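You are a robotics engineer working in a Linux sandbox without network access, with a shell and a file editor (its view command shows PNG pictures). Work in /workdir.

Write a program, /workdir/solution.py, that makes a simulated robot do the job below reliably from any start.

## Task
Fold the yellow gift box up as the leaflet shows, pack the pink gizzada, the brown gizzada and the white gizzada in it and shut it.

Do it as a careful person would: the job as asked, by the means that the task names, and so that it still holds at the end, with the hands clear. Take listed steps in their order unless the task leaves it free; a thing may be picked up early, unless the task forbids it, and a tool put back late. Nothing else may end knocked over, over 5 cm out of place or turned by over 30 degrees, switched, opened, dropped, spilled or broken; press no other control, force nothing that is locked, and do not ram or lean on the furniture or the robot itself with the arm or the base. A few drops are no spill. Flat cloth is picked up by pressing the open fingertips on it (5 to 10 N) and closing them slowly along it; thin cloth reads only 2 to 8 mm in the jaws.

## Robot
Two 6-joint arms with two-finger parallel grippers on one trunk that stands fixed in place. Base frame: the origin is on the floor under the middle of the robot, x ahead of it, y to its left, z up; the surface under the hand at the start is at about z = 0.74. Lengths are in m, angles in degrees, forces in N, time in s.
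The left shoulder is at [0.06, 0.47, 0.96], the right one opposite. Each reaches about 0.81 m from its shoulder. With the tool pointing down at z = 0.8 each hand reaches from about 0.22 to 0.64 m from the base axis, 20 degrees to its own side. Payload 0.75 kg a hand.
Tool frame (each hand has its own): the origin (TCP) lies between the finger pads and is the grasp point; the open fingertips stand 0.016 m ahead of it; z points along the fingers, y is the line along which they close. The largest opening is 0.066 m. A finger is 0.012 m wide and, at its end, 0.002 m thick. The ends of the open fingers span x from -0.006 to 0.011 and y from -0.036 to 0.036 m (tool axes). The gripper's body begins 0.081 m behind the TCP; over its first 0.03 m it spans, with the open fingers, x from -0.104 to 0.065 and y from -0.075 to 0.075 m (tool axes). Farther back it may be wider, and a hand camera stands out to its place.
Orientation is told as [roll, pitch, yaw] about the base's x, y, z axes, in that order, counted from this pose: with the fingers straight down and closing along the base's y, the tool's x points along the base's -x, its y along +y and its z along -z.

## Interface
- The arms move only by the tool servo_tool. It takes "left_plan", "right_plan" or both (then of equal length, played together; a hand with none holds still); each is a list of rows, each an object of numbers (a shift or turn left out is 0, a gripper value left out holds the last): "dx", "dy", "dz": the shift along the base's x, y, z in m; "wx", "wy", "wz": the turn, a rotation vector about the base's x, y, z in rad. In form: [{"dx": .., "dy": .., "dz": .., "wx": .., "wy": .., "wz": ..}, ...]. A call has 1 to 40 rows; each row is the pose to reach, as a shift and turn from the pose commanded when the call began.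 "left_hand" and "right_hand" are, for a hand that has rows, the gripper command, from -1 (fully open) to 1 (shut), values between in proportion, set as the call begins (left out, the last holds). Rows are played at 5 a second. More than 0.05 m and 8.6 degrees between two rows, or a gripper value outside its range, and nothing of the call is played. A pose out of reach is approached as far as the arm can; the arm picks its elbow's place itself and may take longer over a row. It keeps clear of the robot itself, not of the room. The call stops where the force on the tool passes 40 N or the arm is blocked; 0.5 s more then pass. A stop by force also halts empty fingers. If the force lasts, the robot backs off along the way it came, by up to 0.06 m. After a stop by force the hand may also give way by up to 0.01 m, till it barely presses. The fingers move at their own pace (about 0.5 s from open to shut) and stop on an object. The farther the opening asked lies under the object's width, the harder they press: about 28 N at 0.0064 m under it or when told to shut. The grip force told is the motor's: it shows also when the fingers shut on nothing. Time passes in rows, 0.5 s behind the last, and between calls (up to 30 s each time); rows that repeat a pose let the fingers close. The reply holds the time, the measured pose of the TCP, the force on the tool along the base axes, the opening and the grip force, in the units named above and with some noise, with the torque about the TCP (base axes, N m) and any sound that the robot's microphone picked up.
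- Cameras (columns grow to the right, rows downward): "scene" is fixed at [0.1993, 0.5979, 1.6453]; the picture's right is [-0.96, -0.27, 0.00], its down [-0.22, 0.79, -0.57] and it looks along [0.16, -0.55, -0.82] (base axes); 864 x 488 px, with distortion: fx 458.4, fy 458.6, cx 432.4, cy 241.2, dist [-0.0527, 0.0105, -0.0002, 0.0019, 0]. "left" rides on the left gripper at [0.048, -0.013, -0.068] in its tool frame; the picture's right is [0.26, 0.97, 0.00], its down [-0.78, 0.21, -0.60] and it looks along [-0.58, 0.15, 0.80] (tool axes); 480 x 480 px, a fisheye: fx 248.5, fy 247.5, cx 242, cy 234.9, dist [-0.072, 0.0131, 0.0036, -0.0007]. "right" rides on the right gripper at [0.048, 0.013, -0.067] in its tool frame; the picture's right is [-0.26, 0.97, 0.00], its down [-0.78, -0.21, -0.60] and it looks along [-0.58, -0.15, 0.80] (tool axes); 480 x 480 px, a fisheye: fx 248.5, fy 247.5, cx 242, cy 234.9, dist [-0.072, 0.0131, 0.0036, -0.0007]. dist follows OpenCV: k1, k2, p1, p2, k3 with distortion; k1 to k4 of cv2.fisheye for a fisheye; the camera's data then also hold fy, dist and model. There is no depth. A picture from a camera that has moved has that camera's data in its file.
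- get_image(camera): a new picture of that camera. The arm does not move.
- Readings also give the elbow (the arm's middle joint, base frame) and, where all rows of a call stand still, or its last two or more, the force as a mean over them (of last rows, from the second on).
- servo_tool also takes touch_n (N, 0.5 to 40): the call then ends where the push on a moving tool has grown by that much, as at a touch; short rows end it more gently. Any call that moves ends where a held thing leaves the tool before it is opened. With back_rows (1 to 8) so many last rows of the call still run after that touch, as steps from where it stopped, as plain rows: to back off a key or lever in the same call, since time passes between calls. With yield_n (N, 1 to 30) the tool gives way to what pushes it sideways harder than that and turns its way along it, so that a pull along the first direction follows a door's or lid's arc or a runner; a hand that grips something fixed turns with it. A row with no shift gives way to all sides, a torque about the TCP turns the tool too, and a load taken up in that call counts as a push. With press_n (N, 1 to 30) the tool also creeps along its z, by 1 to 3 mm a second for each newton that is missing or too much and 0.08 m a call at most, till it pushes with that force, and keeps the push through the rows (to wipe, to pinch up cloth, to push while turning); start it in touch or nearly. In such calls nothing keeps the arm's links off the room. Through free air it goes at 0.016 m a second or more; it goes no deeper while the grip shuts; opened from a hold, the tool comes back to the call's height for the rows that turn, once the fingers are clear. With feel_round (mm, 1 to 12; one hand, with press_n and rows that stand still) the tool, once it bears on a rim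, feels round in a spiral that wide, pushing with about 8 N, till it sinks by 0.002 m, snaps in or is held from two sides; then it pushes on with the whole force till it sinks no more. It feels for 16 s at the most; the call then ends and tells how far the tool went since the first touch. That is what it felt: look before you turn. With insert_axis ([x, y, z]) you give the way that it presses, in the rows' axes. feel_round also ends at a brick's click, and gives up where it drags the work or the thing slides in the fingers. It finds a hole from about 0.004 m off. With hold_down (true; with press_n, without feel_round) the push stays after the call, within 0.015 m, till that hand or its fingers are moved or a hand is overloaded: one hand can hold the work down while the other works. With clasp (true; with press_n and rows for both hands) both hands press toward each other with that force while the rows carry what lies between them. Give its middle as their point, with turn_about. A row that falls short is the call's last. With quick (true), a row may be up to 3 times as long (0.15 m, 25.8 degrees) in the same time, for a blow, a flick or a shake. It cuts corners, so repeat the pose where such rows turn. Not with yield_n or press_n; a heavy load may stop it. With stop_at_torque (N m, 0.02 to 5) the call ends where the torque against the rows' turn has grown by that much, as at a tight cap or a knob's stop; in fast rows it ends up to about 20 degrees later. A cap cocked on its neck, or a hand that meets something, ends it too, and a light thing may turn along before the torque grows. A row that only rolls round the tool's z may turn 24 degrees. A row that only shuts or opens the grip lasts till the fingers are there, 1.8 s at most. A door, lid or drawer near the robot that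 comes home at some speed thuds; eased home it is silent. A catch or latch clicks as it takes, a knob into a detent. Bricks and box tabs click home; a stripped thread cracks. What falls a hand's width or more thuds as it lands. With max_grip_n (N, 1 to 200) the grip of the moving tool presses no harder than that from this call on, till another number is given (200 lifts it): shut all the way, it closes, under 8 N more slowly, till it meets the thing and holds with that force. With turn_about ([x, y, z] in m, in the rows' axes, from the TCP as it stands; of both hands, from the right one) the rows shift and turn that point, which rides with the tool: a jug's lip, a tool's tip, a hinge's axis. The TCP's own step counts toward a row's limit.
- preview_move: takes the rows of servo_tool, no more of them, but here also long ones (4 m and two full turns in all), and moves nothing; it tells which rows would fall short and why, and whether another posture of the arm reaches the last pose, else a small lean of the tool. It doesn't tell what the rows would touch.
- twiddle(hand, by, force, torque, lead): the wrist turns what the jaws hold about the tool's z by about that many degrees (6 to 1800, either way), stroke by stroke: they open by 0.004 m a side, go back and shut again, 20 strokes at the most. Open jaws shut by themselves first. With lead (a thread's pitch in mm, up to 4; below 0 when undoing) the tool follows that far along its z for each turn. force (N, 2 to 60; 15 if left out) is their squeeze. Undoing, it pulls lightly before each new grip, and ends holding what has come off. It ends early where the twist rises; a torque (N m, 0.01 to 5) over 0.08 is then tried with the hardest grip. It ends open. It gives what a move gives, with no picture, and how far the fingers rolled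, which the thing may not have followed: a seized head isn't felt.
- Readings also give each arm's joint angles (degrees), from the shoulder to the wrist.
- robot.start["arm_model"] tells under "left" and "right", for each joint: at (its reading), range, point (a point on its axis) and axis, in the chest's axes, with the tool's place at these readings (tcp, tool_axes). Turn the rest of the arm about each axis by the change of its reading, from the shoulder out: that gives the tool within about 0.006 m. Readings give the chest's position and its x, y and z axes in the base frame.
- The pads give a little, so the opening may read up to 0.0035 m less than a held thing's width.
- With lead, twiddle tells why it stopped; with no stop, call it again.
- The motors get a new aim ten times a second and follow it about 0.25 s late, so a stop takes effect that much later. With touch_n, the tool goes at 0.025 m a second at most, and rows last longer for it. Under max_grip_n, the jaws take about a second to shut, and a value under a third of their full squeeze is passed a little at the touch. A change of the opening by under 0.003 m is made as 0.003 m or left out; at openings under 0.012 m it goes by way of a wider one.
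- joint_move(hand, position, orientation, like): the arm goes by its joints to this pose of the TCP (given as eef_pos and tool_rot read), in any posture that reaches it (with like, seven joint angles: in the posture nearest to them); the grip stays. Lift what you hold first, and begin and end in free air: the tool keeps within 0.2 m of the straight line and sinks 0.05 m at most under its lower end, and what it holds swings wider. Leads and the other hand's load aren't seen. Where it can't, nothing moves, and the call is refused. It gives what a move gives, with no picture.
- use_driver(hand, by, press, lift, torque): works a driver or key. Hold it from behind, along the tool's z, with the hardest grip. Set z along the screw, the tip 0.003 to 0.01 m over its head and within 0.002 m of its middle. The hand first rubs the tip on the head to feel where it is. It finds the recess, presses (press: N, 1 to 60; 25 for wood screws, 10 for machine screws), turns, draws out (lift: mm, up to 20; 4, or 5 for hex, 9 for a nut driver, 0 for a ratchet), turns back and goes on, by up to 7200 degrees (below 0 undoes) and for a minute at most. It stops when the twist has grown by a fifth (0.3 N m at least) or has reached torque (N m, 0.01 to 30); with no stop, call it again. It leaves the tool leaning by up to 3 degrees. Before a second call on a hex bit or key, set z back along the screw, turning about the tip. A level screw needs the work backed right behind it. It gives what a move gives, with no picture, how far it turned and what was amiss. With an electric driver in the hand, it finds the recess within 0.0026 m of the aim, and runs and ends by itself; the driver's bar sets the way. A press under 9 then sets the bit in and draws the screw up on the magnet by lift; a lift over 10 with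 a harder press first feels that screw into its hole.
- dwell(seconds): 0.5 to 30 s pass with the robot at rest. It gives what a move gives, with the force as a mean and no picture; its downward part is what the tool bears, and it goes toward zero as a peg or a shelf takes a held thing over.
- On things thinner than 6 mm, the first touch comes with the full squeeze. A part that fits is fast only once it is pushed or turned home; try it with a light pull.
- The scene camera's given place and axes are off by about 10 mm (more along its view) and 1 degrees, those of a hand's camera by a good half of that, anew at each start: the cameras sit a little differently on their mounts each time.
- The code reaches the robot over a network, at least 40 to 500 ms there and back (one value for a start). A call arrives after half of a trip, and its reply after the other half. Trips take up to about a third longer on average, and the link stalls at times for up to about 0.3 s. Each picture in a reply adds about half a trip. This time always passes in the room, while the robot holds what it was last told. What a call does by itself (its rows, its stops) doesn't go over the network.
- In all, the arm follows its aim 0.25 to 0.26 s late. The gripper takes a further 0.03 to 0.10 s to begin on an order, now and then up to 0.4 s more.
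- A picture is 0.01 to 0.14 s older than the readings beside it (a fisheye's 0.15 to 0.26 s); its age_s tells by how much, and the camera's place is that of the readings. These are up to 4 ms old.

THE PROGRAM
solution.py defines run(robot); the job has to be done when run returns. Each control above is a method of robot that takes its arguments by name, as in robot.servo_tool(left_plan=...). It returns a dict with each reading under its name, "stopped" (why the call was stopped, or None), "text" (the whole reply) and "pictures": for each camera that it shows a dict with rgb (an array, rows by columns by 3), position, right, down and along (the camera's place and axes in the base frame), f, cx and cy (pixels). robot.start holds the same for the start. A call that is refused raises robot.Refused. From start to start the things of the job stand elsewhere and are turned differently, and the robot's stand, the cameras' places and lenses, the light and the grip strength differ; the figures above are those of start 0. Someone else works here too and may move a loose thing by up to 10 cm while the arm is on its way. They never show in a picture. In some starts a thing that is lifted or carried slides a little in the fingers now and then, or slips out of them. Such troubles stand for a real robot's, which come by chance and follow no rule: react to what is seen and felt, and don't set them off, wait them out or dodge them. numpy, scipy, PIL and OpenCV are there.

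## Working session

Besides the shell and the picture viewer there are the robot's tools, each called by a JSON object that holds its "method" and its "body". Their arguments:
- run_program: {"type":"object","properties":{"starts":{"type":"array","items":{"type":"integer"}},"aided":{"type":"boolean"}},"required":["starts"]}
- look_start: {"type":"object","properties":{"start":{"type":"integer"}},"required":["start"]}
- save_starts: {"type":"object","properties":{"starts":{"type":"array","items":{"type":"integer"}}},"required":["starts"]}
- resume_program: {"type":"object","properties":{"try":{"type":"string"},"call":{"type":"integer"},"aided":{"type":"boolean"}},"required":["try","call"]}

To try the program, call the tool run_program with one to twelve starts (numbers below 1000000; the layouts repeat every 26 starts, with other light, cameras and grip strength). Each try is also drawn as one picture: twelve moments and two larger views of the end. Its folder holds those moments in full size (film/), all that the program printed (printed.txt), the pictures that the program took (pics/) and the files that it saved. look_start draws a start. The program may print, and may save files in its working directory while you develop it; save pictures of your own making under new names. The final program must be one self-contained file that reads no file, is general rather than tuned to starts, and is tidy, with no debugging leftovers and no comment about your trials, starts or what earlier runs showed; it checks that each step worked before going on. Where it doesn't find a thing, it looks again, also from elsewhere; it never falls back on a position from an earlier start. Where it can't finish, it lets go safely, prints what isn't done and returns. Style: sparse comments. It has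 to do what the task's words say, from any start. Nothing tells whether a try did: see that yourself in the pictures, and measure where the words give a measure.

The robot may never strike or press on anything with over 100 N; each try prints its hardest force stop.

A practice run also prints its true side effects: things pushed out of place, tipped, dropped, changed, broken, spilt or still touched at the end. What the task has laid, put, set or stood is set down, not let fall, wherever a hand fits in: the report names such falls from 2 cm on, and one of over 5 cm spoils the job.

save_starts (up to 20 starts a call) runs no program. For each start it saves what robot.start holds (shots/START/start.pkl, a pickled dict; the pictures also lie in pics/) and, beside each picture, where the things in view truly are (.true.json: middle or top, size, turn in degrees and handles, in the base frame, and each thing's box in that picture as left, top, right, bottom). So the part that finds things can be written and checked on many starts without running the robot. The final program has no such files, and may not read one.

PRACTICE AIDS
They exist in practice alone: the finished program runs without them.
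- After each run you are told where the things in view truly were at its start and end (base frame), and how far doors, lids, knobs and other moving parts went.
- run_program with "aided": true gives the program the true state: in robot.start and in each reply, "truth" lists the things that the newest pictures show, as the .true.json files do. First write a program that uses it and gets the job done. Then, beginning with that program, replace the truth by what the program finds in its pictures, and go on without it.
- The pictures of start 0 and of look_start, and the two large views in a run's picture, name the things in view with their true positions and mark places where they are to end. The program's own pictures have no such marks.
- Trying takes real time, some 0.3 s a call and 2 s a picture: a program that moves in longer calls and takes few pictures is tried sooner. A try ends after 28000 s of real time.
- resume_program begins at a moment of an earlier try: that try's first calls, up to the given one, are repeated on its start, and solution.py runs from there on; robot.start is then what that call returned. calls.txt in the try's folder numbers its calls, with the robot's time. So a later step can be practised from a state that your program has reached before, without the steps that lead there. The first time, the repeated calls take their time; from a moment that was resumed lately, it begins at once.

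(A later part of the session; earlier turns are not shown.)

```bash
cd /workdir && ls && wc -l solution.py && sed -n 1,420p solution.py
```

```text
__pycache__
blank.py
build.py
built.py
cal_061.pkl
cal_062_start5.pkl
cal_062_start8.pkl
cam.py
core.py
d.sh
dev.py
devsol.py
eyes.py
fit22.pkl
geo.py
kin.py
lib.py
m.png
main.py
mont.py
old
ops.py
p.sh
pics
q.sh
r.sh
rig.py
runs
s.sh
shots
sight.py
solution.py
start0
t1.py
t10.py
t11.py
t12.py
t13.py
t14.py
t15.py
t2.py
t3.py
t4.py
t5.py
t6.py
t7.py
t8.py
t9.py
tab.py
v.sh
vis.py
1511 solution.py
"""Folds the gift box up, packs the three gizzadas in it and shuts it."""
from collections import Counter, namedtuple
from contextlib import suppress

import cv2
import numpy as np
from scipy.optimize import least_squares
from scipy.spatial import cKDTree
from scipy.spatial.transform import Rotation

LEFT, RIGHT = -1, 1
NAME = {LEFT: 'left', RIGHT: 'right'}
TABLE = 740.
ZERO = np.zeros(3)


class Trouble(Exception):
    pass


class Slipped(Trouble):
    pass


# ---------------------------------------------------------------- geometry (mm, degrees, N)

def vec(*v):
    return np.array(v, float)


def norm(v):
    return np.linalg.norm(v, axis=-1)


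def sin(a):
    return np.sin(np.radians(a))


def cos(a):
    return np.cos(np.radians(a))


def wrap(a):
    return (a + 180) % 360 - 180


def about(axis, a):
    c, s, i, j = cos(a), sin(a), (axis + 1) % 3, (axis + 2) % 3
    R = np.eye(3)
    R[i, i], R[i, j], R[j, i], R[j, j] = c, -s, s, c
    return R


def exp_rot(v):
    return Rotation.from_rotvec(np.radians(v)).as_matrix()


def log_rot(R):
    return np.degrees(Rotation.from_matrix(R).as_rotvec())


# ---------------------------------------------------------------- arms

DOWN = np.diag([-1., 1, -1])
FLANGE = np.array([[0, 0, 1.], [0, 1, 0], [-1, 0, 0]])
TIP, MOUNT = vec(2.5, 0, 16), vec(44.8, 12.8, -83.2)
UPPER, FORE, HAND = vec(60, 0, 300), 300., 199.7
LIMITS = np.array([[-175, -100, 4, -175, 6, -175], [175, 69, 175, 175, 124, 175]])
STIFFNESS = np.radians([80, 230, 200, 40, 70, 20]) * 1000
SAG = vec(0, .155, .15, .4, .4, 0)
FRICTION, FRICTION_BY_LOAD = vec(.27, .17, .44, .18, .17, .25), vec(0, .068, 0, 0, 0, 0)

# a pose of the fingertips, with the force and moment that they are to exert there
Way = namedtuple('Way', 'p R force moment', defaults=(ZERO, ZERO))


def shoulder(k):
    return vec(60, -470 * k, 960)


def chain(k, q):
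    p, R, axes, joints = shoulder(k), np.eye(3), [], []
    links = (ZERO, UPPER, (FORE, 0, 0), ZERO, ZERO, (HAND, 0, 0))
    for axis, sign, angle, link in zip((2, 1, 1, 0, 1, 0), (k, 1, 1, k, 1, k), q - vec(0, 0, 90, 0, 0, 0), links):
        axes.append(R[:, axis] * sign)
        joints.append(p)
        R = R @ about(axis, sign * angle)
        p = p + R @ link
    R = R @ FLANGE
    return p + R @ TIP, R, np.array(axes), np.array(joints)


def inverse(k, p, R):
    w = p - R @ TIP - HAND * R[:, 2] - shoulder(k)
    r, d, upper = norm(w[:2]), norm(w), norm(UPPER)
    bend = np.arccos(np.clip((upper ** 2 + d * d - FORE ** 2) / (2 * upper * d), -1, 1))
    u = np.pi / 2 - np.arctan2(w[2], r) - bend
    swing, dip = np.degrees([np.arctan2(w[1], w[0]), np.arctan2(upper * np.cos(u) - w[2], r - upper * np.sin(u))])
    lift = np.degrees(u - np.arctan2(UPPER[0], UPPER[2]))
    M = (about(2, swing) @ about(1, dip)).T @ R @ FLANGE.T
    a, b, c = np.degrees([np.arctan2(M[1, 0], -M[2, 0]), np.arccos(np.clip(M[0, 0], -1, 1)), np.arctan2(M[0, 1], M[0, 2])])
    return vec(k * swing, lift, dip - lift + 90, k * a, b, k * c)


def gravity_load(R, axes, joints):
    fore = (joints[3] - joints[2]) / FORE
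    mass = vec(0, .8, .32, .41, .12, .75)
    centre = np.array([joints[0], joints[1] + .65 * (joints[2] - joints[1]), joints[2] + 100 * fore,
                       joints[2] + 250 * fore, joints[3] + 40 * R[:, 2], joints[3] + R @ (-12, 0, 110)])
    lever = np.array([mass[j:] @ (centre[j:] - joints[j]) for j in range(6)])
    return (np.cross(lever, (0, 0, -9.81e-3)) * axes).sum(1)


def read_pose(reply, k):
    R = Rotation.from_euler('xyz', reply[NAME[k] + '_tool_rot'], degrees=True).as_matrix() @ DOWN
    return 1000 * vec(*reply[NAME[k] + '_eef_pos']) + R @ TIP, R


def true_pose(k, q, errors):
    """Pose of the fingertips at joint readings q; errors: 6 joint zeros, 3 of the base, 6 of the camera's mount."""
    p, R = chain(k, q + errors[:6])[:2]
    return p + errors[6:9], R


def picture_axes(picture):
    return Rotation.from_matrix(np.column_stack([picture[axis] for axis in ('right', 'down', 'along')])).as_matrix()


class Arm:
    droop = trim = np.zeros(6)

    def __init__(self, k, reply):
        self.k, self.errors = k, np.zeros(15)
        self.lens = read_pose(reply, k)[1].T @ picture_axes(reply['pictures'][NAME[k]])
        self.read(reply)
        self.forget()

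    def read(self, reply):
        self.q = inverse(self.k, *read_pose(reply, self.k))
        self.width = 1000 * reply[NAME[self.k] + '_width']

    def forget(self):
        self.goal, self.heading, self.synchronised = self.q, np.zeros(6), False
        self.command = self.aim(self.pose())

    def pose(self):
        return Way(*true_pose(self.k, self.q, self.errors))

    def camera(self, q, errors):
        p, R = true_pose(self.k, q, errors)
        return p + R @ (MOUNT * (1, self.k, 1) + errors[9:12]), R @ exp_rot(errors[12:]) @ self.lens

    def fingertip(self, finger):
        """Lowest corner of a fingertip; finger is 1 or -1 along the closing line, mirrored for the left hand."""
        p, R = self.pose()[:2]
        return p + R @ (-6 * np.sign(R[2, 0]), self.k * finger * self.width / 2, 0)

    def target(self):
        return Way(*true_pose(self.k, self.goal, self.errors), *self.load)

    def solve(self, way):
        return inverse(self.k, way.p - self.errors[6:9], way.R) - self.errors[:6]

    def margin(self, way):
        q = self.solve(way)
        return np.minimum(q - LIMITS[0], LIMITS[1] - q).min()

    def ease(self, way):
        """The way, turned by a few degrees if that brings the wrist off its stops."""
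        for _ in range(4):
            q = self.solve(way)
            within = np.clip(q, LIMITS[0] + 3, LIMITS[1] - 3)
            if 0 < abs(within - q)[3:].max() < 8:
                way = way._replace(R=true_pose(self.k, within, self.errors)[1])
        return way

    def prepare(self, way, firm):
        """Unless the hand is to press on something, joints that have stuck off their goal set out from where they are."""
        self.trim = np.clip(self.trim + .7 * (self.goal - self.q), -2, 2) * firm
        if norm(way.force) < 1 and not firm:
            self.goal = np.where(abs(self.q - self.goal) > .2, self.q, self.goal)

    def aim(self, way):
        """The pose to command so that the soft joints come to rest at way and exert its force."""
        q = self.solve(way)
        self.heading = np.clip(self.heading + (q - self.goal) / .1, -1, 1)
        self.goal, self.load = q, way[2:]
        p, R, axes, joints = chain(self.k, q)
        weight = gravity_load(R, axes, joints)
        torque = np.cross(axes, p - joints) @ way.force + axes @ way.moment
        slack = self.heading * (FRICTION + FRICTION_BY_LOAD * abs(weight))
        return chain(self.k, q + slack + self.droop + self.trim - SAG * weight + torque / STIFFNESS)[:2]

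    def swing(self, a, b):
        """Ways along the line from a to b, turned as by even motion of the joints, which keeps the wrist in range."""
        qa, qb = self.solve(a), self.solve(b)
        steps = np.linspace(0, 1, 3 + int(abs(qb - qa).max() / 12))[1:]
        return [Way(a.p + (b.p - a.p) * t, true_pose(self.k, qa + (qb - qa) * t, self.errors)[1]) for t in steps]


def between(a, b, t):
    mix = lambda u, v: u + (v - u) * t
    return Way(mix(a.p, b.p), exp_rot(log_rot(b.R @ a.R.T) * t) @ a.R, mix(a.force, b.force), mix(a.moment, b.moment))


class Rig:
    def __init__(self, robot):
        self.robot, self.reply = robot, robot.start
        self.arm = {k: Arm(k, robot.start) for k in NAME}
        self.clicks = 0

    def call(self, control, **arguments):
        try:
            self.reply = getattr(self.robot, control)(**arguments)
        except self.robot.Refused as refusal:
            raise Trouble(f'a move was refused ({refusal})') from None
        self.clicks += 'click' in self.reply['text']
        for arm in self.arm.values():
            arm.read(self.reply)

    def synchronise(self, hands):
        """Rows count from the commanded pose, which is known exactly only after an absolute move."""
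        for k in hands:
            arm = self.arm[k]
            if not arm.synchronised:
                now, arm.goal = arm.pose(), arm.q
                p, R = arm.aim(Way(now.p + (0, 0, 5), now.R))
                rpy = Rotation.from_matrix(R @ DOWN).as_euler('xyz', degrees=True)
                self.call('joint_move', hand=NAME[k], position=list((p - R @ TIP) / 1000), orientation=list(rpy))
                arm.command, arm.synchronised = (p, R), True

    def move(self, paths, speed=120, turn=35, rest=0, opening=None, grip=None, firm=()):
        """Plays each hand's way or list of ways; opening (mm) goes to all the hands that move, or by hand.

        The hands in firm make up for what they fell short by in their last move."""
        legs, ends = {}, {}
        for k, path in paths.items():
            legs[k] = [self.arm[k].target()] + (path if isinstance(path, list) else [path])
            ends[k] = np.cumsum([0] + [max(norm(b.p - a.p) / speed, norm(log_rot(b.R @ a.R.T)) / turn,
                                           norm(b.force - a.force) / 25, 1e-3) for a, b in zip(legs[k], legs[k][1:])])
        n = int(np.ceil(5 * max(t[-1] for t in ends.values())))
        ways = {}
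        for k, leg in legs.items():
            at = np.interp(np.linspace(0, ends[k][-1], n + 1)[1:-1], ends[k], range(len(leg)))
            ways[k] = [between(leg[int(t)], leg[int(t) + 1], t % 1) for t in at] + leg[-1:]
        for k in ways:
            ways[k] = list(map(self.arm[k].ease, ways[k]))
            if min(map(self.arm[k].margin, ways[k])) <= 0:
                raise Trouble(f'the {NAME[k]} hand cannot reach there')
        for k in ways:
            self.arm[k].prepare(ways[k][0], k in firm)
        rows = {k: [self.arm[k].aim(w) for w in ways[k] + ways[k][-1:] * rest] for k in ways}
        rows = self.refine(rows)
        options = {} if grip is None else {'max_grip_n': grip}
        if opening is not None:
            for k, width in (opening if isinstance(opening, dict) else dict.fromkeys(rows, opening)).items():
                options[NAME[k] + '_hand'] = float(np.clip(1 - width / 33, -1, 1))
        for i in range(0, max(map(len, rows.values())), 40):
            self.play({k: x[i:i + 40] for k, x in rows.items()}, dict(options))

    def insist(self, paths, **options):
        """A move in which card may well come and go between the fingers."""
        for _ in range(5):
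            with suppress(Slipped):
                return self.move(paths, **options)

    def refine(self, rows):
        """Splits the steps that are too long for one row."""
        steps = {k: [Way(*pose) for pose in [self.arm[k].command] + rows[k]] for k in rows}
        steps = {k: list(zip(w, w[1:])) for k, w in steps.items()}
        parts = np.max([[1 + int(max(norm(log_rot(b.R @ a.R.T)) / 8.3, norm(b.p - a.p) / 46)) for a, b in s]
                        for s in steps.values()], axis=0)
        return {k: [between(a, b, (i + 1) / n)[:2] for (a, b), n in zip(s, parts) for i in range(n)] for k, s in steps.items()}

    def play(self, rows, options):
        for k, poses in rows.items():
            p0, R0 = self.arm[k].command
            steps = [np.r_[(p - R @ TIP - p0 + R0 @ TIP) / 1000, np.radians(log_rot(R @ R0.T))] for p, R in poses]
            options[NAME[k] + '_plan'] = [dict(zip(('dx', 'dy', 'dz', 'wx', 'wy', 'wz'), s.tolist())) for s in steps]
        self.call('servo_tool', **options)
        for k, poses in rows.items():
            self.arm[k].command = poses[-1]
        if self.reply['stopped'] or 'out of reach' in self.reply['text']:
            for arm in self.arm.values():
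                arm.forget()
            why = self.reply['stopped'] or 'out of reach'
            raise (Slipped if 'left the tool' in why else Trouble)(f'a move was cut short ({why})')

    def travel(self, goals, over, opening=None):
        """Goes up to a height over the table, across, and down to each hand's way."""
        paths = {}
        for k, goal in goals.items():
            a, b = (Way(vec(*w.p[:2], max(w.p[2], TABLE + over)), w.R) for w in (self.arm[k].target(), goal))
            paths[k] = [a] + self.arm[k].swing(a, b) + [goal]
        self.move(paths, speed=150, turn=36, opening=opening, grip=None if opening is None else 200)
        for arm in map(self.arm.get, goals):
            arm.droop = arm.droop + .3 * np.clip(arm.goal - arm.q, -.5, .5) * (SAG > 0)

    def jaws(self, hands, opening, grip=None, rest=3):
        self.move({k: self.arm[k].target() for k in hands}, opening=opening, grip=grip, rest=rest)

    def wait(self, seconds):
        self.call('dwell', seconds=seconds)


# ---------------------------------------------------------------- the box (x along it, y toward the lid)

CARD = 3.
WALL_Y, SIDE_X, EAR_X, WING_X, WALL, LID, TOP, INNER = 51.6, 108.2, 105., 97., 48., 99.5, 6.9, 46.


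def mirrored(half):
    return half + [(-x, y) for x, y in half[::-1]]


# panel: (the panel that carries it, a point of its crease, the crease's axis and sense, outline on the flat blank)
PANELS = {
    'floor': (None, (0, 0), 0, 1, mirrored([(108.2, -51.6), (108.2, 51.6)])),
    'F': ('floor', (0, -51.6), 0, -1, mirrored([(5, -90.5), (11.5, -99.6), (105, -99.6), (105, -51.6)])),
    'B': ('floor', (0, 51.6), 0, 1, mirrored([(105, 51.6), (105, 99.6)])),
    'L': ('B', (0, 99.6), 0, 1, mirrored([(97, 99.6), (97, 199.1)])),
    'T': ('L', (0, 199.1), 0, 1, mirrored([(92.4, 199.1), (92.4, 222), (86, 236), (73, 241.5)])),
}
for side, sign in (('l', LEFT), ('r', RIGHT)):
    for part, carrier, crease, shape in (
            ('fe', 'F', 105, [(105, -97), (127, -97), (152, -81.7), (152, -57), (147, -52.5), (105, -52.5)]),
            ('be', 'B', 105, [(105, 52.5), (147, 52.5), (152, 57), (152, 81.7), (127, 97), (105, 97)]),
            ('w', 'L', 97, [(97, 102), (112, 107.7), (126, 125), (136.4, 148), (136.4, 178.4), (97, 194)]),
            ('o', 'floor', 108.2, [(108.2, -51.6), (156.3, -51.6), (156.3, 51.6), (108.2, 51.6)]),
            ('t', side + 'o', 156.3, [(156.3, -48.5), (163.2, -48.5), (163.2, 48.5), (156.3, 48.5)]),
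            ('i', side + 't', 163.2, [(163.2, -48.5), (209, -46), (209, -9), (212, -9), (212, 9), (209, 9), (209, 46), (163.2, 48.5)])):
        PANELS[side + part] = (carrier, (sign * crease, 0), 1, -sign, [(sign * x, y) for x, y in shape[::sign]])
HINGES = list(PANELS)[1:]


def folded(angle):
    """For each panel, the turn and shift that take it from the flat blank to its place."""
    poses = {'floor': (np.eye(3), ZERO)}
    for name in HINGES:
        carrier, point, axis, sense, _ = PANELS[name]
        (R, t), turn, point = poses[carrier], about(axis, sense * angle[name]), vec(*point, CARD / 2)
        poses[name] = R @ turn, t + R @ (point - turn @ point)
    return poses


class Frame:
    """A place on the table: x, y and yaw."""

    def __init__(self, *place):
        self.place = vec(*place)

    @property
    def yaw(self):
        return self.place[2]

    def world(self, p):
        return p @ about(2, self.yaw).T + vec(*self.place[:2], TABLE)

    def local(self, p):
        return (p - vec(*self.place[:2], TABLE)) @ about(2, self.yaw)

    def way(self, k, p, facing=0, tilt=0, lean=0, finger=0, force=ZERO, corner=True):
        """A way in the box's frame, told for the right hand and mirrored for the left.

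        facing: bearing of the camera's side of the hand; tilt: slope of the closing line; lean: turn about that line.
        p and force belong to the lowest corner of a fingertip that lies finger mm along the closing line."""
        R = about(2, facing) @ about(0, tilt) @ about(1, lean) @ np.diag([1., -1, -1])
        arm = R @ vec(np.clip(lean, -6, 6) * corner, finger, 0)
        M = about(2, self.yaw) @ np.diag([k, 1., 1])
        force = M @ force
        return Way(self.world((p - arm) * vec(k, 1, 1)), M @ R @ np.diag([1., k, 1]), force, np.cross(M @ arm, force))


class Box(Frame):
    def __init__(self):
        super().__init__(0, 0, 0)
        self.angle = dict.fromkeys(HINGES, 0.)

    def point(self, panel, p, **angles):
        R, t = folded({**self.angle, **angles})[panel]
        return R @ p + t

    def grasp(self, k, panel, x, y, bearing, back=0, force=ZERO, **angles):
        """A way with the pads on both faces of a panel; x, y and the bearing of the wrist are told on the flat blank."""
        turn, shift = folded({**self.angle, **angles})[panel]
        R = turn @ about(2, bearing) @ np.array([[0, 0, -1.], [1, 0, 0], [0, -1, 0]])
        p = turn @ vec(x, y, CARD / 2) + shift - back * R[:, 2]
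        M = about(2, self.yaw) @ np.diag([k, 1., 1])
        return Way(self.world(p * vec(k, 1, 1)), M @ R @ np.diag([1., k, 1]), M @ force)


# ---------------------------------------------------------------- pictures


def along_outline(corners, step):
    """Points along a closed outline, with the direction in which it runs there."""
    points, directions = [], []
    for a, b in zip(corners, np.roll(corners, -1, 0)):
        n = max(round(norm(b - a) / step), 1)
        points += [a + (b - a) * (i + .5) / n for i in range(n)]
        directions += [(b - a) / norm(b - a)] * n
    return np.array(points), np.array(directions)


OUTLINES = [along_outline(np.array([(x, y, CARD / 2) for x, y in panel[4]]), 4) for panel in PANELS.values()]
RIM, RIM_DIRECTION = map(np.concatenate, zip(*OUTLINES))
RIM_PANEL = np.repeat(range(len(PANELS)), [len(points) for points, _ in OUTLINES])
RIM_SPLITS = np.flatnonzero(np.diff(RIM_PANEL)) + 1
FINGER = vec((-8, -2, 2), (8, -2, 2), (8, 4, 2), (-17, -2, -100), (16, 13, -28), (32, 27, -56), (32, 29, -75), (22, 29, -100))


def gripper_balls(way, width):
    """Centres and radii of balls that cover a gripper."""
    balls = [(0, s * (width / 2 + y), z, r) for s in (-1, 1) for y, z, r in ((3, -10, 10), (8, -30, 17), (13, -55, 27), (15, -80, 27))]
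    balls += [(-5, y, -107, 29) for y in (-55, -20, 20, 55)] + [(44, y, -97, 21) for y in (-12, 12)]
    balls += [(-84, 0, -128, 35), (-50, 0, -135, 25), (0, 0, -140, 40), (0, 0, -180, 45), (0, 0, -220, 45)]
    balls = np.array(balls, float)
    return balls[:, :3] @ way.R.T + way.p, balls[:, 3]
```

```bash
cd /workdir && sed -n 420,900p solution.py
```

```text
def sample(image, pixels):
    flat = pixels.reshape(-1, pixels.shape[-2], 2).astype(np.float32)
    return cv2.remap(image, flat, None, cv2.INTER_LINEAR).reshape(pixels.shape[:-1] + image.shape[2:])


def shifted(camera, by):
    return camera[0] + by[:3], exp_rot(by[3:]) @ camera[1]


class View:
    """A picture of a hand's camera. Its evidence is 1 on card, -1 on the background and 0 where the robot may hide either."""

    def __init__(self, picture, arms, k):
        self.k, self.q, self.picture = k, arms[k].q, picture
        self.camera = arms[k].camera(self.q, arms[k].errors)
        self.rgb = cv2.GaussianBlur(picture['rgb'].astype(np.float32), (0, 0), .7)
        red, green, blue = np.moveaxis(self.rgb, 2, 0)
        self.yellow = green - (red + 2 * blue) / 3
        card = (self.yellow > .17 * red + 1) & (red > 1.4 * blue) & (red > 55)
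        self.open = self.unhidden(arms)
        self.evidence = np.where(card, 1, -1. * ((red > 95) & (red > .85 * blue))).astype(np.float32) * self.open

    def unhidden(self, arms):
        mask = np.zeros(self.yellow.shape, np.uint8)
        cv2.circle(mask, (round(self.picture['cx']), round(self.picture['cy'])), 245, 1, -1)
        cv2.rectangle(mask, (0, 0), (mask.shape[1] - 1, mask.shape[0] - 1), 0, 3)
        p, R = arms[self.k].pose()[:2]
        for side in (-1, 1):
            corners = (FINGER + (0, arms[self.k].width / 2, 0)) * (1, side, 1) @ R.T + p
            points = np.linspace(corners[:, None], corners[None], 5).reshape(-1, 3)
            cv2.fillConvexPoly(mask, cv2.convexHull(self.project(points).astype(np.int32)), 0)
        return mask

    def project(self, points, camera=None):
        p, R = camera or self.camera
        x, y, z = np.moveaxis((points - p) @ R, -1, 0)
        r, lens = np.hypot(x, y) + 1e-9, self.picture
        t = np.minimum(np.arctan2(r, z), 1.5)
        scale = t * np.polyval([*lens['dist'][::-1], 1], t * t) / r
        return np.stack([x * scale * lens['f'] + lens['cx'], y * scale * lens['fy'] + lens['cy']], -1)

    def rim(self, box):
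        """The outlines of the panels' faces that are turned to the camera, on the flat blank."""
        eye = box.local(self.camera[0])
        faces = [np.sign((eye - t) @ R[:, 2] - CARD / 2) for R, t in folded(box.angle).values()]
        return RIM + np.outer(np.array(faces)[RIM_PANEL], (0, 0, CARD / 2))

    def silhouette(self, pixels):
        mask = np.zeros(self.yellow.shape, np.uint8)
        for outline in np.split(np.round(pixels * 8).astype(np.int32), RIM_SPLITS):
            cv2.fillPoly(mask, [outline], 1, shift=3)
        return mask

    def cover(self, box):
        return self.silhouette(self.project(placed(box, RIM, RIM_PANEL)))

    def score(self, box):
        return cv2.sumElems(self.evidence * self.cover(box))[0]

    def edges(self, box, reach, camera=None):
        """Pairs points on the box's silhouette with the edges of card that lie within reach (pixels) of them."""
        rim = self.rim(box)
        pixels = self.project(placed(box, rim, RIM_PANEL), camera)
        run = self.project(placed(box, rim + RIM_DIRECTION, RIM_PANEL), camera) - pixels
        normal = run[:, ::-1] * (1, -1) / (norm(run)[:, None] + 1e-9)
        mask = cv2.morphologyEx(self.silhouette(pixels), cv2.MORPH_CLOSE, np.ones((3, 3))).astype(np.float32)
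        sides = sample(mask, pixels[:, None] + normal[:, None] * vec(-4, -2, 2, 4)[:, None])
        outward = sides @ vec(.5, .5, -.5, -.5)
        index = np.flatnonzero((abs(outward) > .85) & (norm(run) > .15))
        pixels, normal = pixels[index], normal[index] * np.sign(outward[index])[:, None]
        if not len(index):
            return Edges(rim[index], index, pixels, normal)
        steps = np.arange(-reach - 4, reach + 4.1, .5)
        line = pixels[:, None] + normal[:, None] * steps[:, None]
        yellow, evidence = sample(self.yellow, line), sample(self.evidence, line)
        at = np.arange(8, len(steps) - 8)
        drop = lambda i: np.take_along_axis(yellow, i - 2, 1) - np.take_along_axis(yellow, i + 2, 1)
        strength = drop(at[None]) * (evidence[:, at - 4] > .6) * (evidence[:, at + 8] < -.6)
        best = at[strength.argmax(1)][:, None]
        before, peak, after = (drop(best + i)[:, 0] for i in (-1, 0, 1))
        found = (strength.max(1) > 8) & (peak >= np.maximum(before, after))
        offset = steps[best[:, 0]] + .25 * (after - before) / (2 * peak - before - after + 1e-6)
        return Edges(rim[index][found], RIM_PANEL[index][found], (pixels + normal * offset[:, None])[found], normal[found])

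    def misfit(self, box, edges, camera=None):
        return ((self.project(placed(box, edges.points, edges.panel), camera) - edges.pixels) * edges.normal).sum(1)


Edges = namedtuple('Edges', 'points panel pixels normal')


def placed(box, points, panel):
    turns, shifts = map(np.array, zip(*folded(box.angle).values()))
    return box.world(np.einsum('nij,nj->ni', turns[panel], points) + shifts[panel])


def changed(box, place=ZERO, **angles):
    other = Box()
    other.place, other.angle = box.place + place, {**box.angle, **angles}
    return other


def climb(views, box, steps):
    """Shifts and turns the box till it covers the card in the pictures best."""
    best = sum(view.score(box) for view in views)
    moves = np.r_[np.eye(3), -np.eye(3)] * (1, 1, .4)
    for step in steps:
        while True:
            trials = [changed(box, step * move) for move in moves]
            scores = [sum(view.score(trial) for view in views) for trial in trials]
            if max(scores) <= best:
                break
            best, box = max(scores), trials[np.argmax(scores)]
    return best, box


def search(views, box):
    """Finds the box wherever it stands on the table."""
    starts = []
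    for x, y, yaw in np.mgrid[300:560:80, -160:161:80, -180:180:30].reshape(3, -1).T:
        trial = changed(box, vec(x, y, yaw) - box.place)
        starts.append((sum(view.score(trial) for view in views), trial))
    starts.sort(key=lambda start: -start[0])
    return max((climb(views, trial, (24, 12, 6)) for _, trial in starts[:12]), key=lambda found: found[0])[1]


def agreement(views, box):
    """The share of the pixels on and around the box's silhouette that are as they should be."""
    right = wrong = 0
    for view in views:
        cover = view.cover(box)
        sign = view.evidence * (2. * cover - 1)
        near = cv2.dilate(cover, np.ones((25, 25))) - cv2.erode(cover, np.ones((25, 25))) > 0
        right, wrong = right + (sign[near] > 0).sum(), wrong + (sign[near] < 0).sum()
    return right / (right + wrong + 1)


def robustly(residuals, x, count, scale, trust=.2, rounds=4):
    """Least squares in which the first count residuals may be outliers; gives the solution and its information."""
    for _ in range(rounds):
        r = residuals(x)
        J = np.column_stack([(residuals(x + step) - r) / .01 for step in .01 * np.eye(len(x))])
        weight = np.ones(len(r))
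        weight[:count] = trust / scale ** 2 / (1 + (r[:count] / scale) ** 2)
        information = J.T * weight @ J
        x = x - np.linalg.solve(information, J.T @ (weight * r))
    return x, information


def locate(views, box, hinges):
    """Fits the box to the pictures; the given hinges may be anywhere, the others are near their last angles."""
    expected, box = box.angle, climb(views, box, (8, 4, 2))[1]
    for _ in range(2 * bool(hinges)):
        for name in hinges:
            trials = [changed(box, **{name: a}) for a in (box.angle[name], *range(-60 if name[-1] == 'e' else -8, 150, 4))]
            box = max(trials, key=lambda t: sum(v.score(t) for v in views) - 3 * abs(t.angle[name] - expected[name]))
        box = climb(views, box, (4, 2))[1]
    spread = np.r_[10, 10, 5, [15 if name in hinges else 2 for name in HINGES], np.tile(np.repeat([.8, .15], 3), len(views))]

    def unpack(x):
        cameras = [shifted(view.camera, by) for view, by in zip(views, x[3 + len(HINGES):].reshape(-1, 6))]
        return changed(box, x[:3], **{name: box.angle[name] + by for name, by in zip(HINGES, x[3:])}), cameras

    def residuals(x):
        trial, cameras = unpack(x)
        return np.concatenate([v.misfit(trial, e, c) for v, e, c in zip(views, edges, cameras)] + [x / spread])
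    x = np.zeros(len(spread))
    for reach in (7, 4, 2):
        trial, cameras = unpack(x)
        edges = [view.edges(trial, reach, camera) for view, camera in zip(views, cameras)]
        x = robustly(residuals, x, sum(len(e.panel) for e in edges), max(reach / 4, .6), rounds=2)[0]
    return unpack(x)[0]


def sight(view, box):
    """Where the camera truly was as seen from the flat blank, with the covariance of that; None if it can't be told."""
    box = climb([view], box, (12, 6, 3))[1]
    x = np.zeros(6)
    for reach in (20, 14, 9, 5, 3, 2):
        edges = view.edges(box, reach, shifted(view.camera, x))
        if len(edges.panel) < 60:
            return None
        residuals = lambda x: np.r_[view.misfit(box, edges, shifted(view.camera, x)), x / (20, 20, 20, 5, 5, 5)]
        x, information = robustly(residuals, x, len(edges.panel), max(reach / 4, .6))
    if (abs(residuals(x)[:-6]) < 1).mean() < .75:
        return None
    p, R = shifted(view.camera, x)
    turn = np.kron(np.eye(2), about(2, -box.yaw))
    return Sighting(view.k, view.q, box.local(p), about(2, -box.yaw) @ R, turn @ np.linalg.inv(information) @ turn.T)


Sighting = namedtuple('Sighting', 'k q p R covariance')
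ERROR_SPREAD = np.repeat([2.5, 7, 7, .6], [6, 3, 3, 3])
MODEL_SPREAD = np.repeat([.6, .1], 3)


def fit_arms(arms, sightings, place):
    """Sets the arms' errors from sightings of the blank; gives its place and how ill each sighting fits."""
    whiten = [np.linalg.inv(np.linalg.cholesky(s.covariance + np.diag(MODEL_SPREAD ** 2))) for s in sightings]

    def residuals(x):
        errors, frame, r = dict(zip(NAME, x[:30].reshape(2, 15))), Frame(*x[30:]), []
        for s, W in zip(sightings, whiten):
            p, R = arms[s.k].camera(s.q, errors[s.k])
            r.append(W @ np.r_[frame.local(p) - s.p, log_rot(about(2, -frame.yaw) @ R @ s.R.T)])
        return np.r_[np.ravel(r), x[:30] / np.tile(ERROR_SPREAD, 2), (x[30:] - place) / 200]
    x, count = np.r_[np.zeros(30), place], 6 * len(sightings)
    for scale in (100, 10, 3):
        x = robustly(residuals, x, count, scale, scale ** 2, 2)[0]
    arms[LEFT].errors, arms[RIGHT].errors = x[:30].reshape(2, 15)
    return x[30:], norm(residuals(x)[:count].reshape(-1, 6))


# ---------------------------------------------------------------- the table and what else is on it

CAKES = 'pink', 'brown', 'white'
CAKE_TOP = 15.5


def grid(low, high, step, height):
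    x, y = np.mgrid[low[0]:high[0]:step, low[1]:high[1]:step]
    return np.stack([x, y, np.full(x.shape, TABLE + height)], -1)


def gap(points, others):
    """How far each point is from the nearest of the others, as seen from above."""
    return cKDTree(np.array(others)[:, :2]).query(np.array(points)[..., :2])[0]


def plan_view(view, points, slant):
    """The picture's colours at points of a level plane, and where it shows them no more aslant than slant."""
    pixels, ray = view.project(points), view.camera[0] - points
    return sample(view.rgb, pixels), (sample(255 * view.open, pixels) > 250) & (ray[..., 2] > cos(slant) * norm(ray))


def yellowness(rgb):
    return rgb @ vec(-1 / 3, 1, -2 / 3) / (rgb[..., 0] + 20)


def find_cakes(views, clutter, low, high, step=2., height=0):
    """The gizzadas' middles by colour: each is a filling with a crust all round it that is yellower, or less blue."""
    points = grid(low, high, step, height + CAKE_TOP)
    total, count, colour = np.zeros((*points.shape[:2], 2)), np.full((*points.shape[:2], 1), 1e-3), np.zeros(points.shape)
    disc = cv2.getStructuringElement(cv2.MORPH_ELLIPSE, (int(20 / step) * 2 + 1,) * 2)
    for view in views:
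        rgb, seen = plan_view(view, points, 56)
        tint = cv2.GaussianBlur(np.dstack([yellowness(rgb), -np.log(rgb[..., 2] + 20) / 4]), (0, 0), 1.3 / step)
        at = lambda r, a: cv2.warpAffine(tint, vec((1, 0, r * cos(a) / step), (0, 1, r * sin(a) / step)), seen.shape[::-1])
        rise = np.sort([np.clip(at(21.5, a) - at(14.5, a), -.05, .1) for a in range(0, 360, 24)], axis=0)
        weight = (cv2.erode(seen.astype(np.uint8), disc, borderValue=0) / norm(view.camera[0] - points) ** 2 * 1e5)[..., None]
        total += weight * rise[1:9].mean(0)
        count += weight
        colour += weight * cv2.GaussianBlur(rgb, (0, 0), 6 / step)
    ring, rgb = cv2.GaussianBlur(total / count, (0, 0), 1.5 / step), colour / count
    ring[gap(points, clutter) < 15] = 0
    (red, green, blue), tint = np.moveaxis(rgb, 2, 0), yellowness(rgb)
    scores = {'pink': ring[..., 0] * (tint < -.12) * (green < .82 * red) * (red > 70),
              'white': .6 * ring[..., 1] * (green > .82 * red) * (blue > .6 * red) * (red > 100),
              'brown': ring[..., 0] * (tint > -.12) * (green < .82 * red) * (red > 70)}
    cakes = {}
    for name, score in scores.items():
        for other in cakes.values():
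            score[norm(points[..., :2] - other) < 30] = 0
        at = np.unravel_index(score.argmax(), score.shape)
        distance = norm(points - points[at])
        if score[at] > .028:
            peak = np.maximum(score - .7 * score[at], 0) * (distance < 10)
            cakes[name] = np.tensordot(peak, points[..., :2], 2) / peak.sum()
    return cakes


def table_bounds(views):
    """The x of the table's near edge, and the y up to which its wood, or the sheen on that, is seen to either side."""
    points = grid((120, -560), (600, 560), 4., 0)
    votes = np.zeros((3, *points.shape[:2]))
    for view in views:
        rgb, seen = plan_view(view, points, 55)
        red, green, blue = np.moveaxis(rgb, 2, 0)
        card, sheen = yellowness(rgb) > .14, (blue > 120) & (green < .48 * red + .5 * blue)
        wood = (red > 70) & (green < .8 * red) & ~card
        votes += np.array([np.ones_like(seen), wood, wood | sheen | card]) * seen
    wood, top = (cv2.morphologyEx((v > .4 * votes[0]).astype(np.uint8), cv2.MORPH_OPEN, np.ones((7, 7))) for v in votes[1:])
    x, y = points[wood.sum(1) > 25, 0, 0], points[0, top.sum(0) > 25, 1]
    if not len(x) or not len(y):
        raise Trouble('the table is not to be made out')
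    y = max(np.split(y, np.flatnonzero(np.diff(y) > 40) + 1), key=len)
    return x.min(), y.min(), y.max()


def find_leaflet(views, box):
    """Points of the table that the leaflet stands on or hides: yellow drawings off the blank, and the white round them."""
    points = grid((480, -480), (860, 480), 4., 0)
    votes = np.zeros((3, *points.shape[:2]))
    for view in views:
        rgb, seen = plan_view(view, points, 68)
        card = sample(view.evidence, view.project(points)) > .5
        votes += np.array([np.ones_like(seen), card, (rgb[..., 1] > .84 * rgb[..., 0]) & (rgb[..., 0] > 90)]) * seen
    card, white = votes[1:] > votes[0] / 2
    blank = np.zeros(card.shape, np.uint8)
    cells = (placed(box, RIM, RIM_PANEL) - points[0, 0])[:, 1::-1] / 4
    cv2.fillConvexPoly(blank, cv2.convexHull(cells.astype(np.int32)), 1)
    bare = cv2.dilate(blank, np.ones((5, 5))) == 0
    drawings = cv2.morphologyEx((card & bare).astype(np.uint8), cv2.MORPH_OPEN, np.ones((9, 9)))
    near = cv2.distanceTransform(1 - drawings, cv2.DIST_L2, 3) < 20
    sheet = cv2.morphologyEx((near & bare & (white | card)).astype(np.uint8), cv2.MORPH_OPEN, np.ones((5, 5)))
    return points[::2, ::2][sheet[::2, ::2] > 0][:, :2]


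BASE = Frame(0, 0, -90)
# facing, tilt, lean and the camera's distance
GAZES = ((0, 0, 15, 330), (0, 0, 50, 290), (-45, 0, 35, 290), (-90, 0, 10, 300), (-90, -30, 10, 280), (-135, -25, -15, 280),
         (0, 30, 25, 280), (0, -25, 25, 280), (45, 10, 20, 290), (90, 20, -10, 300), (90, 45, 0, 260), (90, 15, -35, 280),
         (0, 0, 62, 250), (0, 0, 25, 220))
# the fingertips' place to the side and ahead, facing and lean
GLANCES = (330, 470, 90, -25), (300, 330, 0, -10), (200, 520, 90, -35), (420, 400, 45, -15), (300, 400, -90, -10), (150, 330, 0, 10)
LOOKOUTS = ((145, 20, 205), 26), ((125, -15, 230), 15), ((175, 20, 205), 38)


class Eyes(Rig):
    def __init__(self, robot):
        super().__init__(robot)
        self.box, self.cakes = Box(), {}
        self.leaflet = np.linspace((590, -500), (590, 500), 100)

    def view(self, k):
        return View(self.robot.get_image(camera=NAME[k])['pictures'][NAME[k]], self.arm, k)

    def views(self, hands):
        self.move({k: self.arm[k].target() for k in hands})
        return [self.view(k) for k in hands]

    def room(self, k, way, width=66):
        """How far a hand would be from the robot's stand, the leaflet and its joints' stops (a degree counts as 2 mm)."""
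        centres, radii = gripper_balls(way, width)
        x, z = centres[:, 0], centres[:, 2]
        free = np.minimum(np.maximum(x - 195, z - 890), gap(centres, self.leaflet) + .3 * (z - TABLE)) - radii
        return min(free.min(), 2 * self.arm[k].margin(way))

    def gaze(self, k, target, facing, tilt, lean, distance):
        """A way from which the hand's camera sees target, drawn in toward the shoulder where it must be."""
        R = BASE.way(k, ZERO, facing, tilt, lean).R
        off = np.interp(R[2, 2], (-.85, -.5), (12, -3))
        p = target - R @ (distance * vec(-sin(off), 0, cos(off)) + MOUNT * (1, k, 1))
        ways = (Way(p + (x, -k * y, 0), R) for x, y in sorted(np.mgrid[-90:91:30, 0:151:30].reshape(2, -1).T, key=norm))
        return next((way for way in ways if self.room(k, way) > 18), None)

    def stand_by(self, hands):
        self.travel({k: BASE.way(k, (370, 400, 210), 0, 0, 10) for k in hands}, 150, opening=66)

    def find_box(self):
        for side, ahead in ((150, 400), (220, 330), (150, 470)):
            self.travel({k: BASE.way(k, (side, ahead, 270), 0, 0, 22) for k in NAME}, 270, opening=66)
            views = self.views(NAME)
            box = search(views, self.box)
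            if agreement(views, box) > .7:
                self.box = box
                return
        raise Trouble('the box is not to be found')

    def calibrate(self):
        """Finds the errors of both arms from many sightings of the flat blank; gives the pictures."""
        for _ in range(3):
            self.find_box()
            views, sightings = [], []
            for k in NAME:
                self.stand_by([-k])
                for way in filter(None, [self.gaze(k, self.box.world(vec(0, 40, 0)), *gaze) for gaze in GAZES]):
                    self.travel({k: way}, 0)
                    views += self.views([k])
                    sightings += filter(None, [sight(views[-1], self.box)])
                self.stand_by([k])
            if min(sum(s.k == k for s in sightings) for k in NAME) < 9:
                continue
            self.box.place, misfits = fit_arms(self.arm, sightings, self.box.place)
            if (misfits > 5).sum() <= 2:
                for view in views:
                    view.camera = self.arm[view.k].camera(view.q, self.arm[view.k].errors)
                return views
        raise Trouble('the pictures of the blank do not agree')

    def glance(self, side, ahead, facing, lean):
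        self.travel({k: BASE.way(k, (side, ahead, 230), facing, 0, lean) for k in NAME}, 230, opening=66)
        return self.views(NAME)

    def survey(self, views):
        """Finds the table's edges, the leaflet and the gizzadas."""
        leaflet = find_leaflet(views, self.box)
        if len(leaflet) > 50:
            self.leaflet = leaflet
        glances = [view for glance in GLANCES[:2] for view in self.glance(*glance)]
        self.edge, self.right, self.left = table_bounds(views + glances)
        self.cakes = find_cakes(views + glances, self.clutter(), (self.edge + 18, self.right), (780, self.left))
        for name in CAKES:
            if name not in self.cakes:
                self.seek(name)

    def clutter(self):
        return np.r_[self.leaflet, placed(self.box, RIM, RIM_PANEL)[:, :2]]

    def seek(self, name):
        for glance in GLANCES:
            found = find_cakes(self.glance(*glance), self.clutter(), (self.edge + 18, self.right), (780, self.left))
            if name in found:
                self.cakes[name] = found[name]
                return
        raise Trouble(f'the {name} gizzada is not to be found')

    def observe(self, hands, hinges):
        """Brings the box's place and angles up to date; gives the pictures."""
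        for p, lean in LOOKOUTS:
            self.travel({k: Frame(*self.box.place[:2], -90).way(k, p, 0, 0, lean) for k in hands}, 0, opening=66)
            self.synchronise(hands)
            views = self.views(hands)
            for free, moved in ((hinges, False), (hinges, True), (HINGES, False)):
                box = locate(views, search(views, self.box) if moved else self.box, free)
                if agreement(views, box) > .92:
                    self.box = box
                    return views
        raise Trouble('the box does not look as it should')


def parts(k, *names):
    return [NAME[k][0] + name for name in names]


SWEEP = (29, 13), (20, 25), (6, 31), (-10, 31), (-22, 27)


class Folder(Eyes):
    def __init__(self, robot):
        super().__init__(robot)
        self.holder, self.latched = None, set()

    def raise_hands(self, hands, by, opening=None):
        ways = {k: self.arm[k].target() for k in hands}
        self.move({k: [Way(w.p, w.R), Way(w.p + (0, 0, by), w.R)] for k, w in ways.items()}, opening=opening)

    def feel(self, k, layers, what):
        if self.arm[k].width > CARD * layers + 1:
            self.wait(1)
        if not CARD * layers - 2.3 < self.arm[k].width < CARD * layers + 3:
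            raise Trouble(f'the {NAME[k]} hand has not got {what}')

    def pin(self, k, x, y, force, tilt, lean, facing=0, over=30):
        way = lambda z, f=0: self.box.way(k, (x, y, z), facing, tilt, lean, force=(0, 0, -f))
        self.travel({k: way(30)}, over, opening=0)
        self.move({k: [way(12), way(CARD), way(CARD, force)]}, speed=40, rest=1)

    def pry(self, hands, x, y, facing, lean, grip, end=-28):
        """Bends up a flat flap: one fingertip holds the blank down at x, y while the other lifts the flap's edge."""
        level = dict.fromkeys(hands, .8)

        def ways(z, tilt, width=66, press=0):
            return {k: self.box.way(k, (x, y, z), facing, level[k] + tilt, lean, -width / 2, (0, 0, -press)) for k in hands}

        def arc(tilts, press=12):
            return {k: [ways(2, t, np.interp(t, (-30, 0), (55, 59)), press)[k] for t in tilts] for k in hands}

        self.travel(ways(14, 4), 50, opening=66)
        self.move({k: [ways(5, 4)[k], ways(5, 4, press=7)[k]] for k in hands}, speed=25, rest=2)
        table = {k: self.arm[k].fingertip(1)[2] for k in hands}
        for _ in range(3):
            self.move(ways(2, 0, press=12), rest=2)
            hover = {k: self.arm[k].fingertip(1)[2] - table[k] for k in hands}
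            for k in hands:
                level[k] += (hover[k] + .35) / 1.15 if hover[k] > .3 else -1
            if min(hover.values()) > .3:
                break
            level.update({k: level[k] - (h + .35) / 1.15 for k, h in hover.items() if h > .3})
        self.move(ways(2, 0, press=12))
        self.move(ways(2, 0, 59, 12), opening=44, grip=grip, rest=5)
        self.move(arc((-1, -2.5)), turn=4)
        self.move(arc(np.linspace(-4, end, 5)), turn=18)
        held = min(self.arm[k].width for k in hands) > 48
        if held:
            self.wait(4)
        self.move(arc((-20, -12), 8), turn=25)
        self.move(ways(35, 0), opening=66, speed=60)
        return held
```

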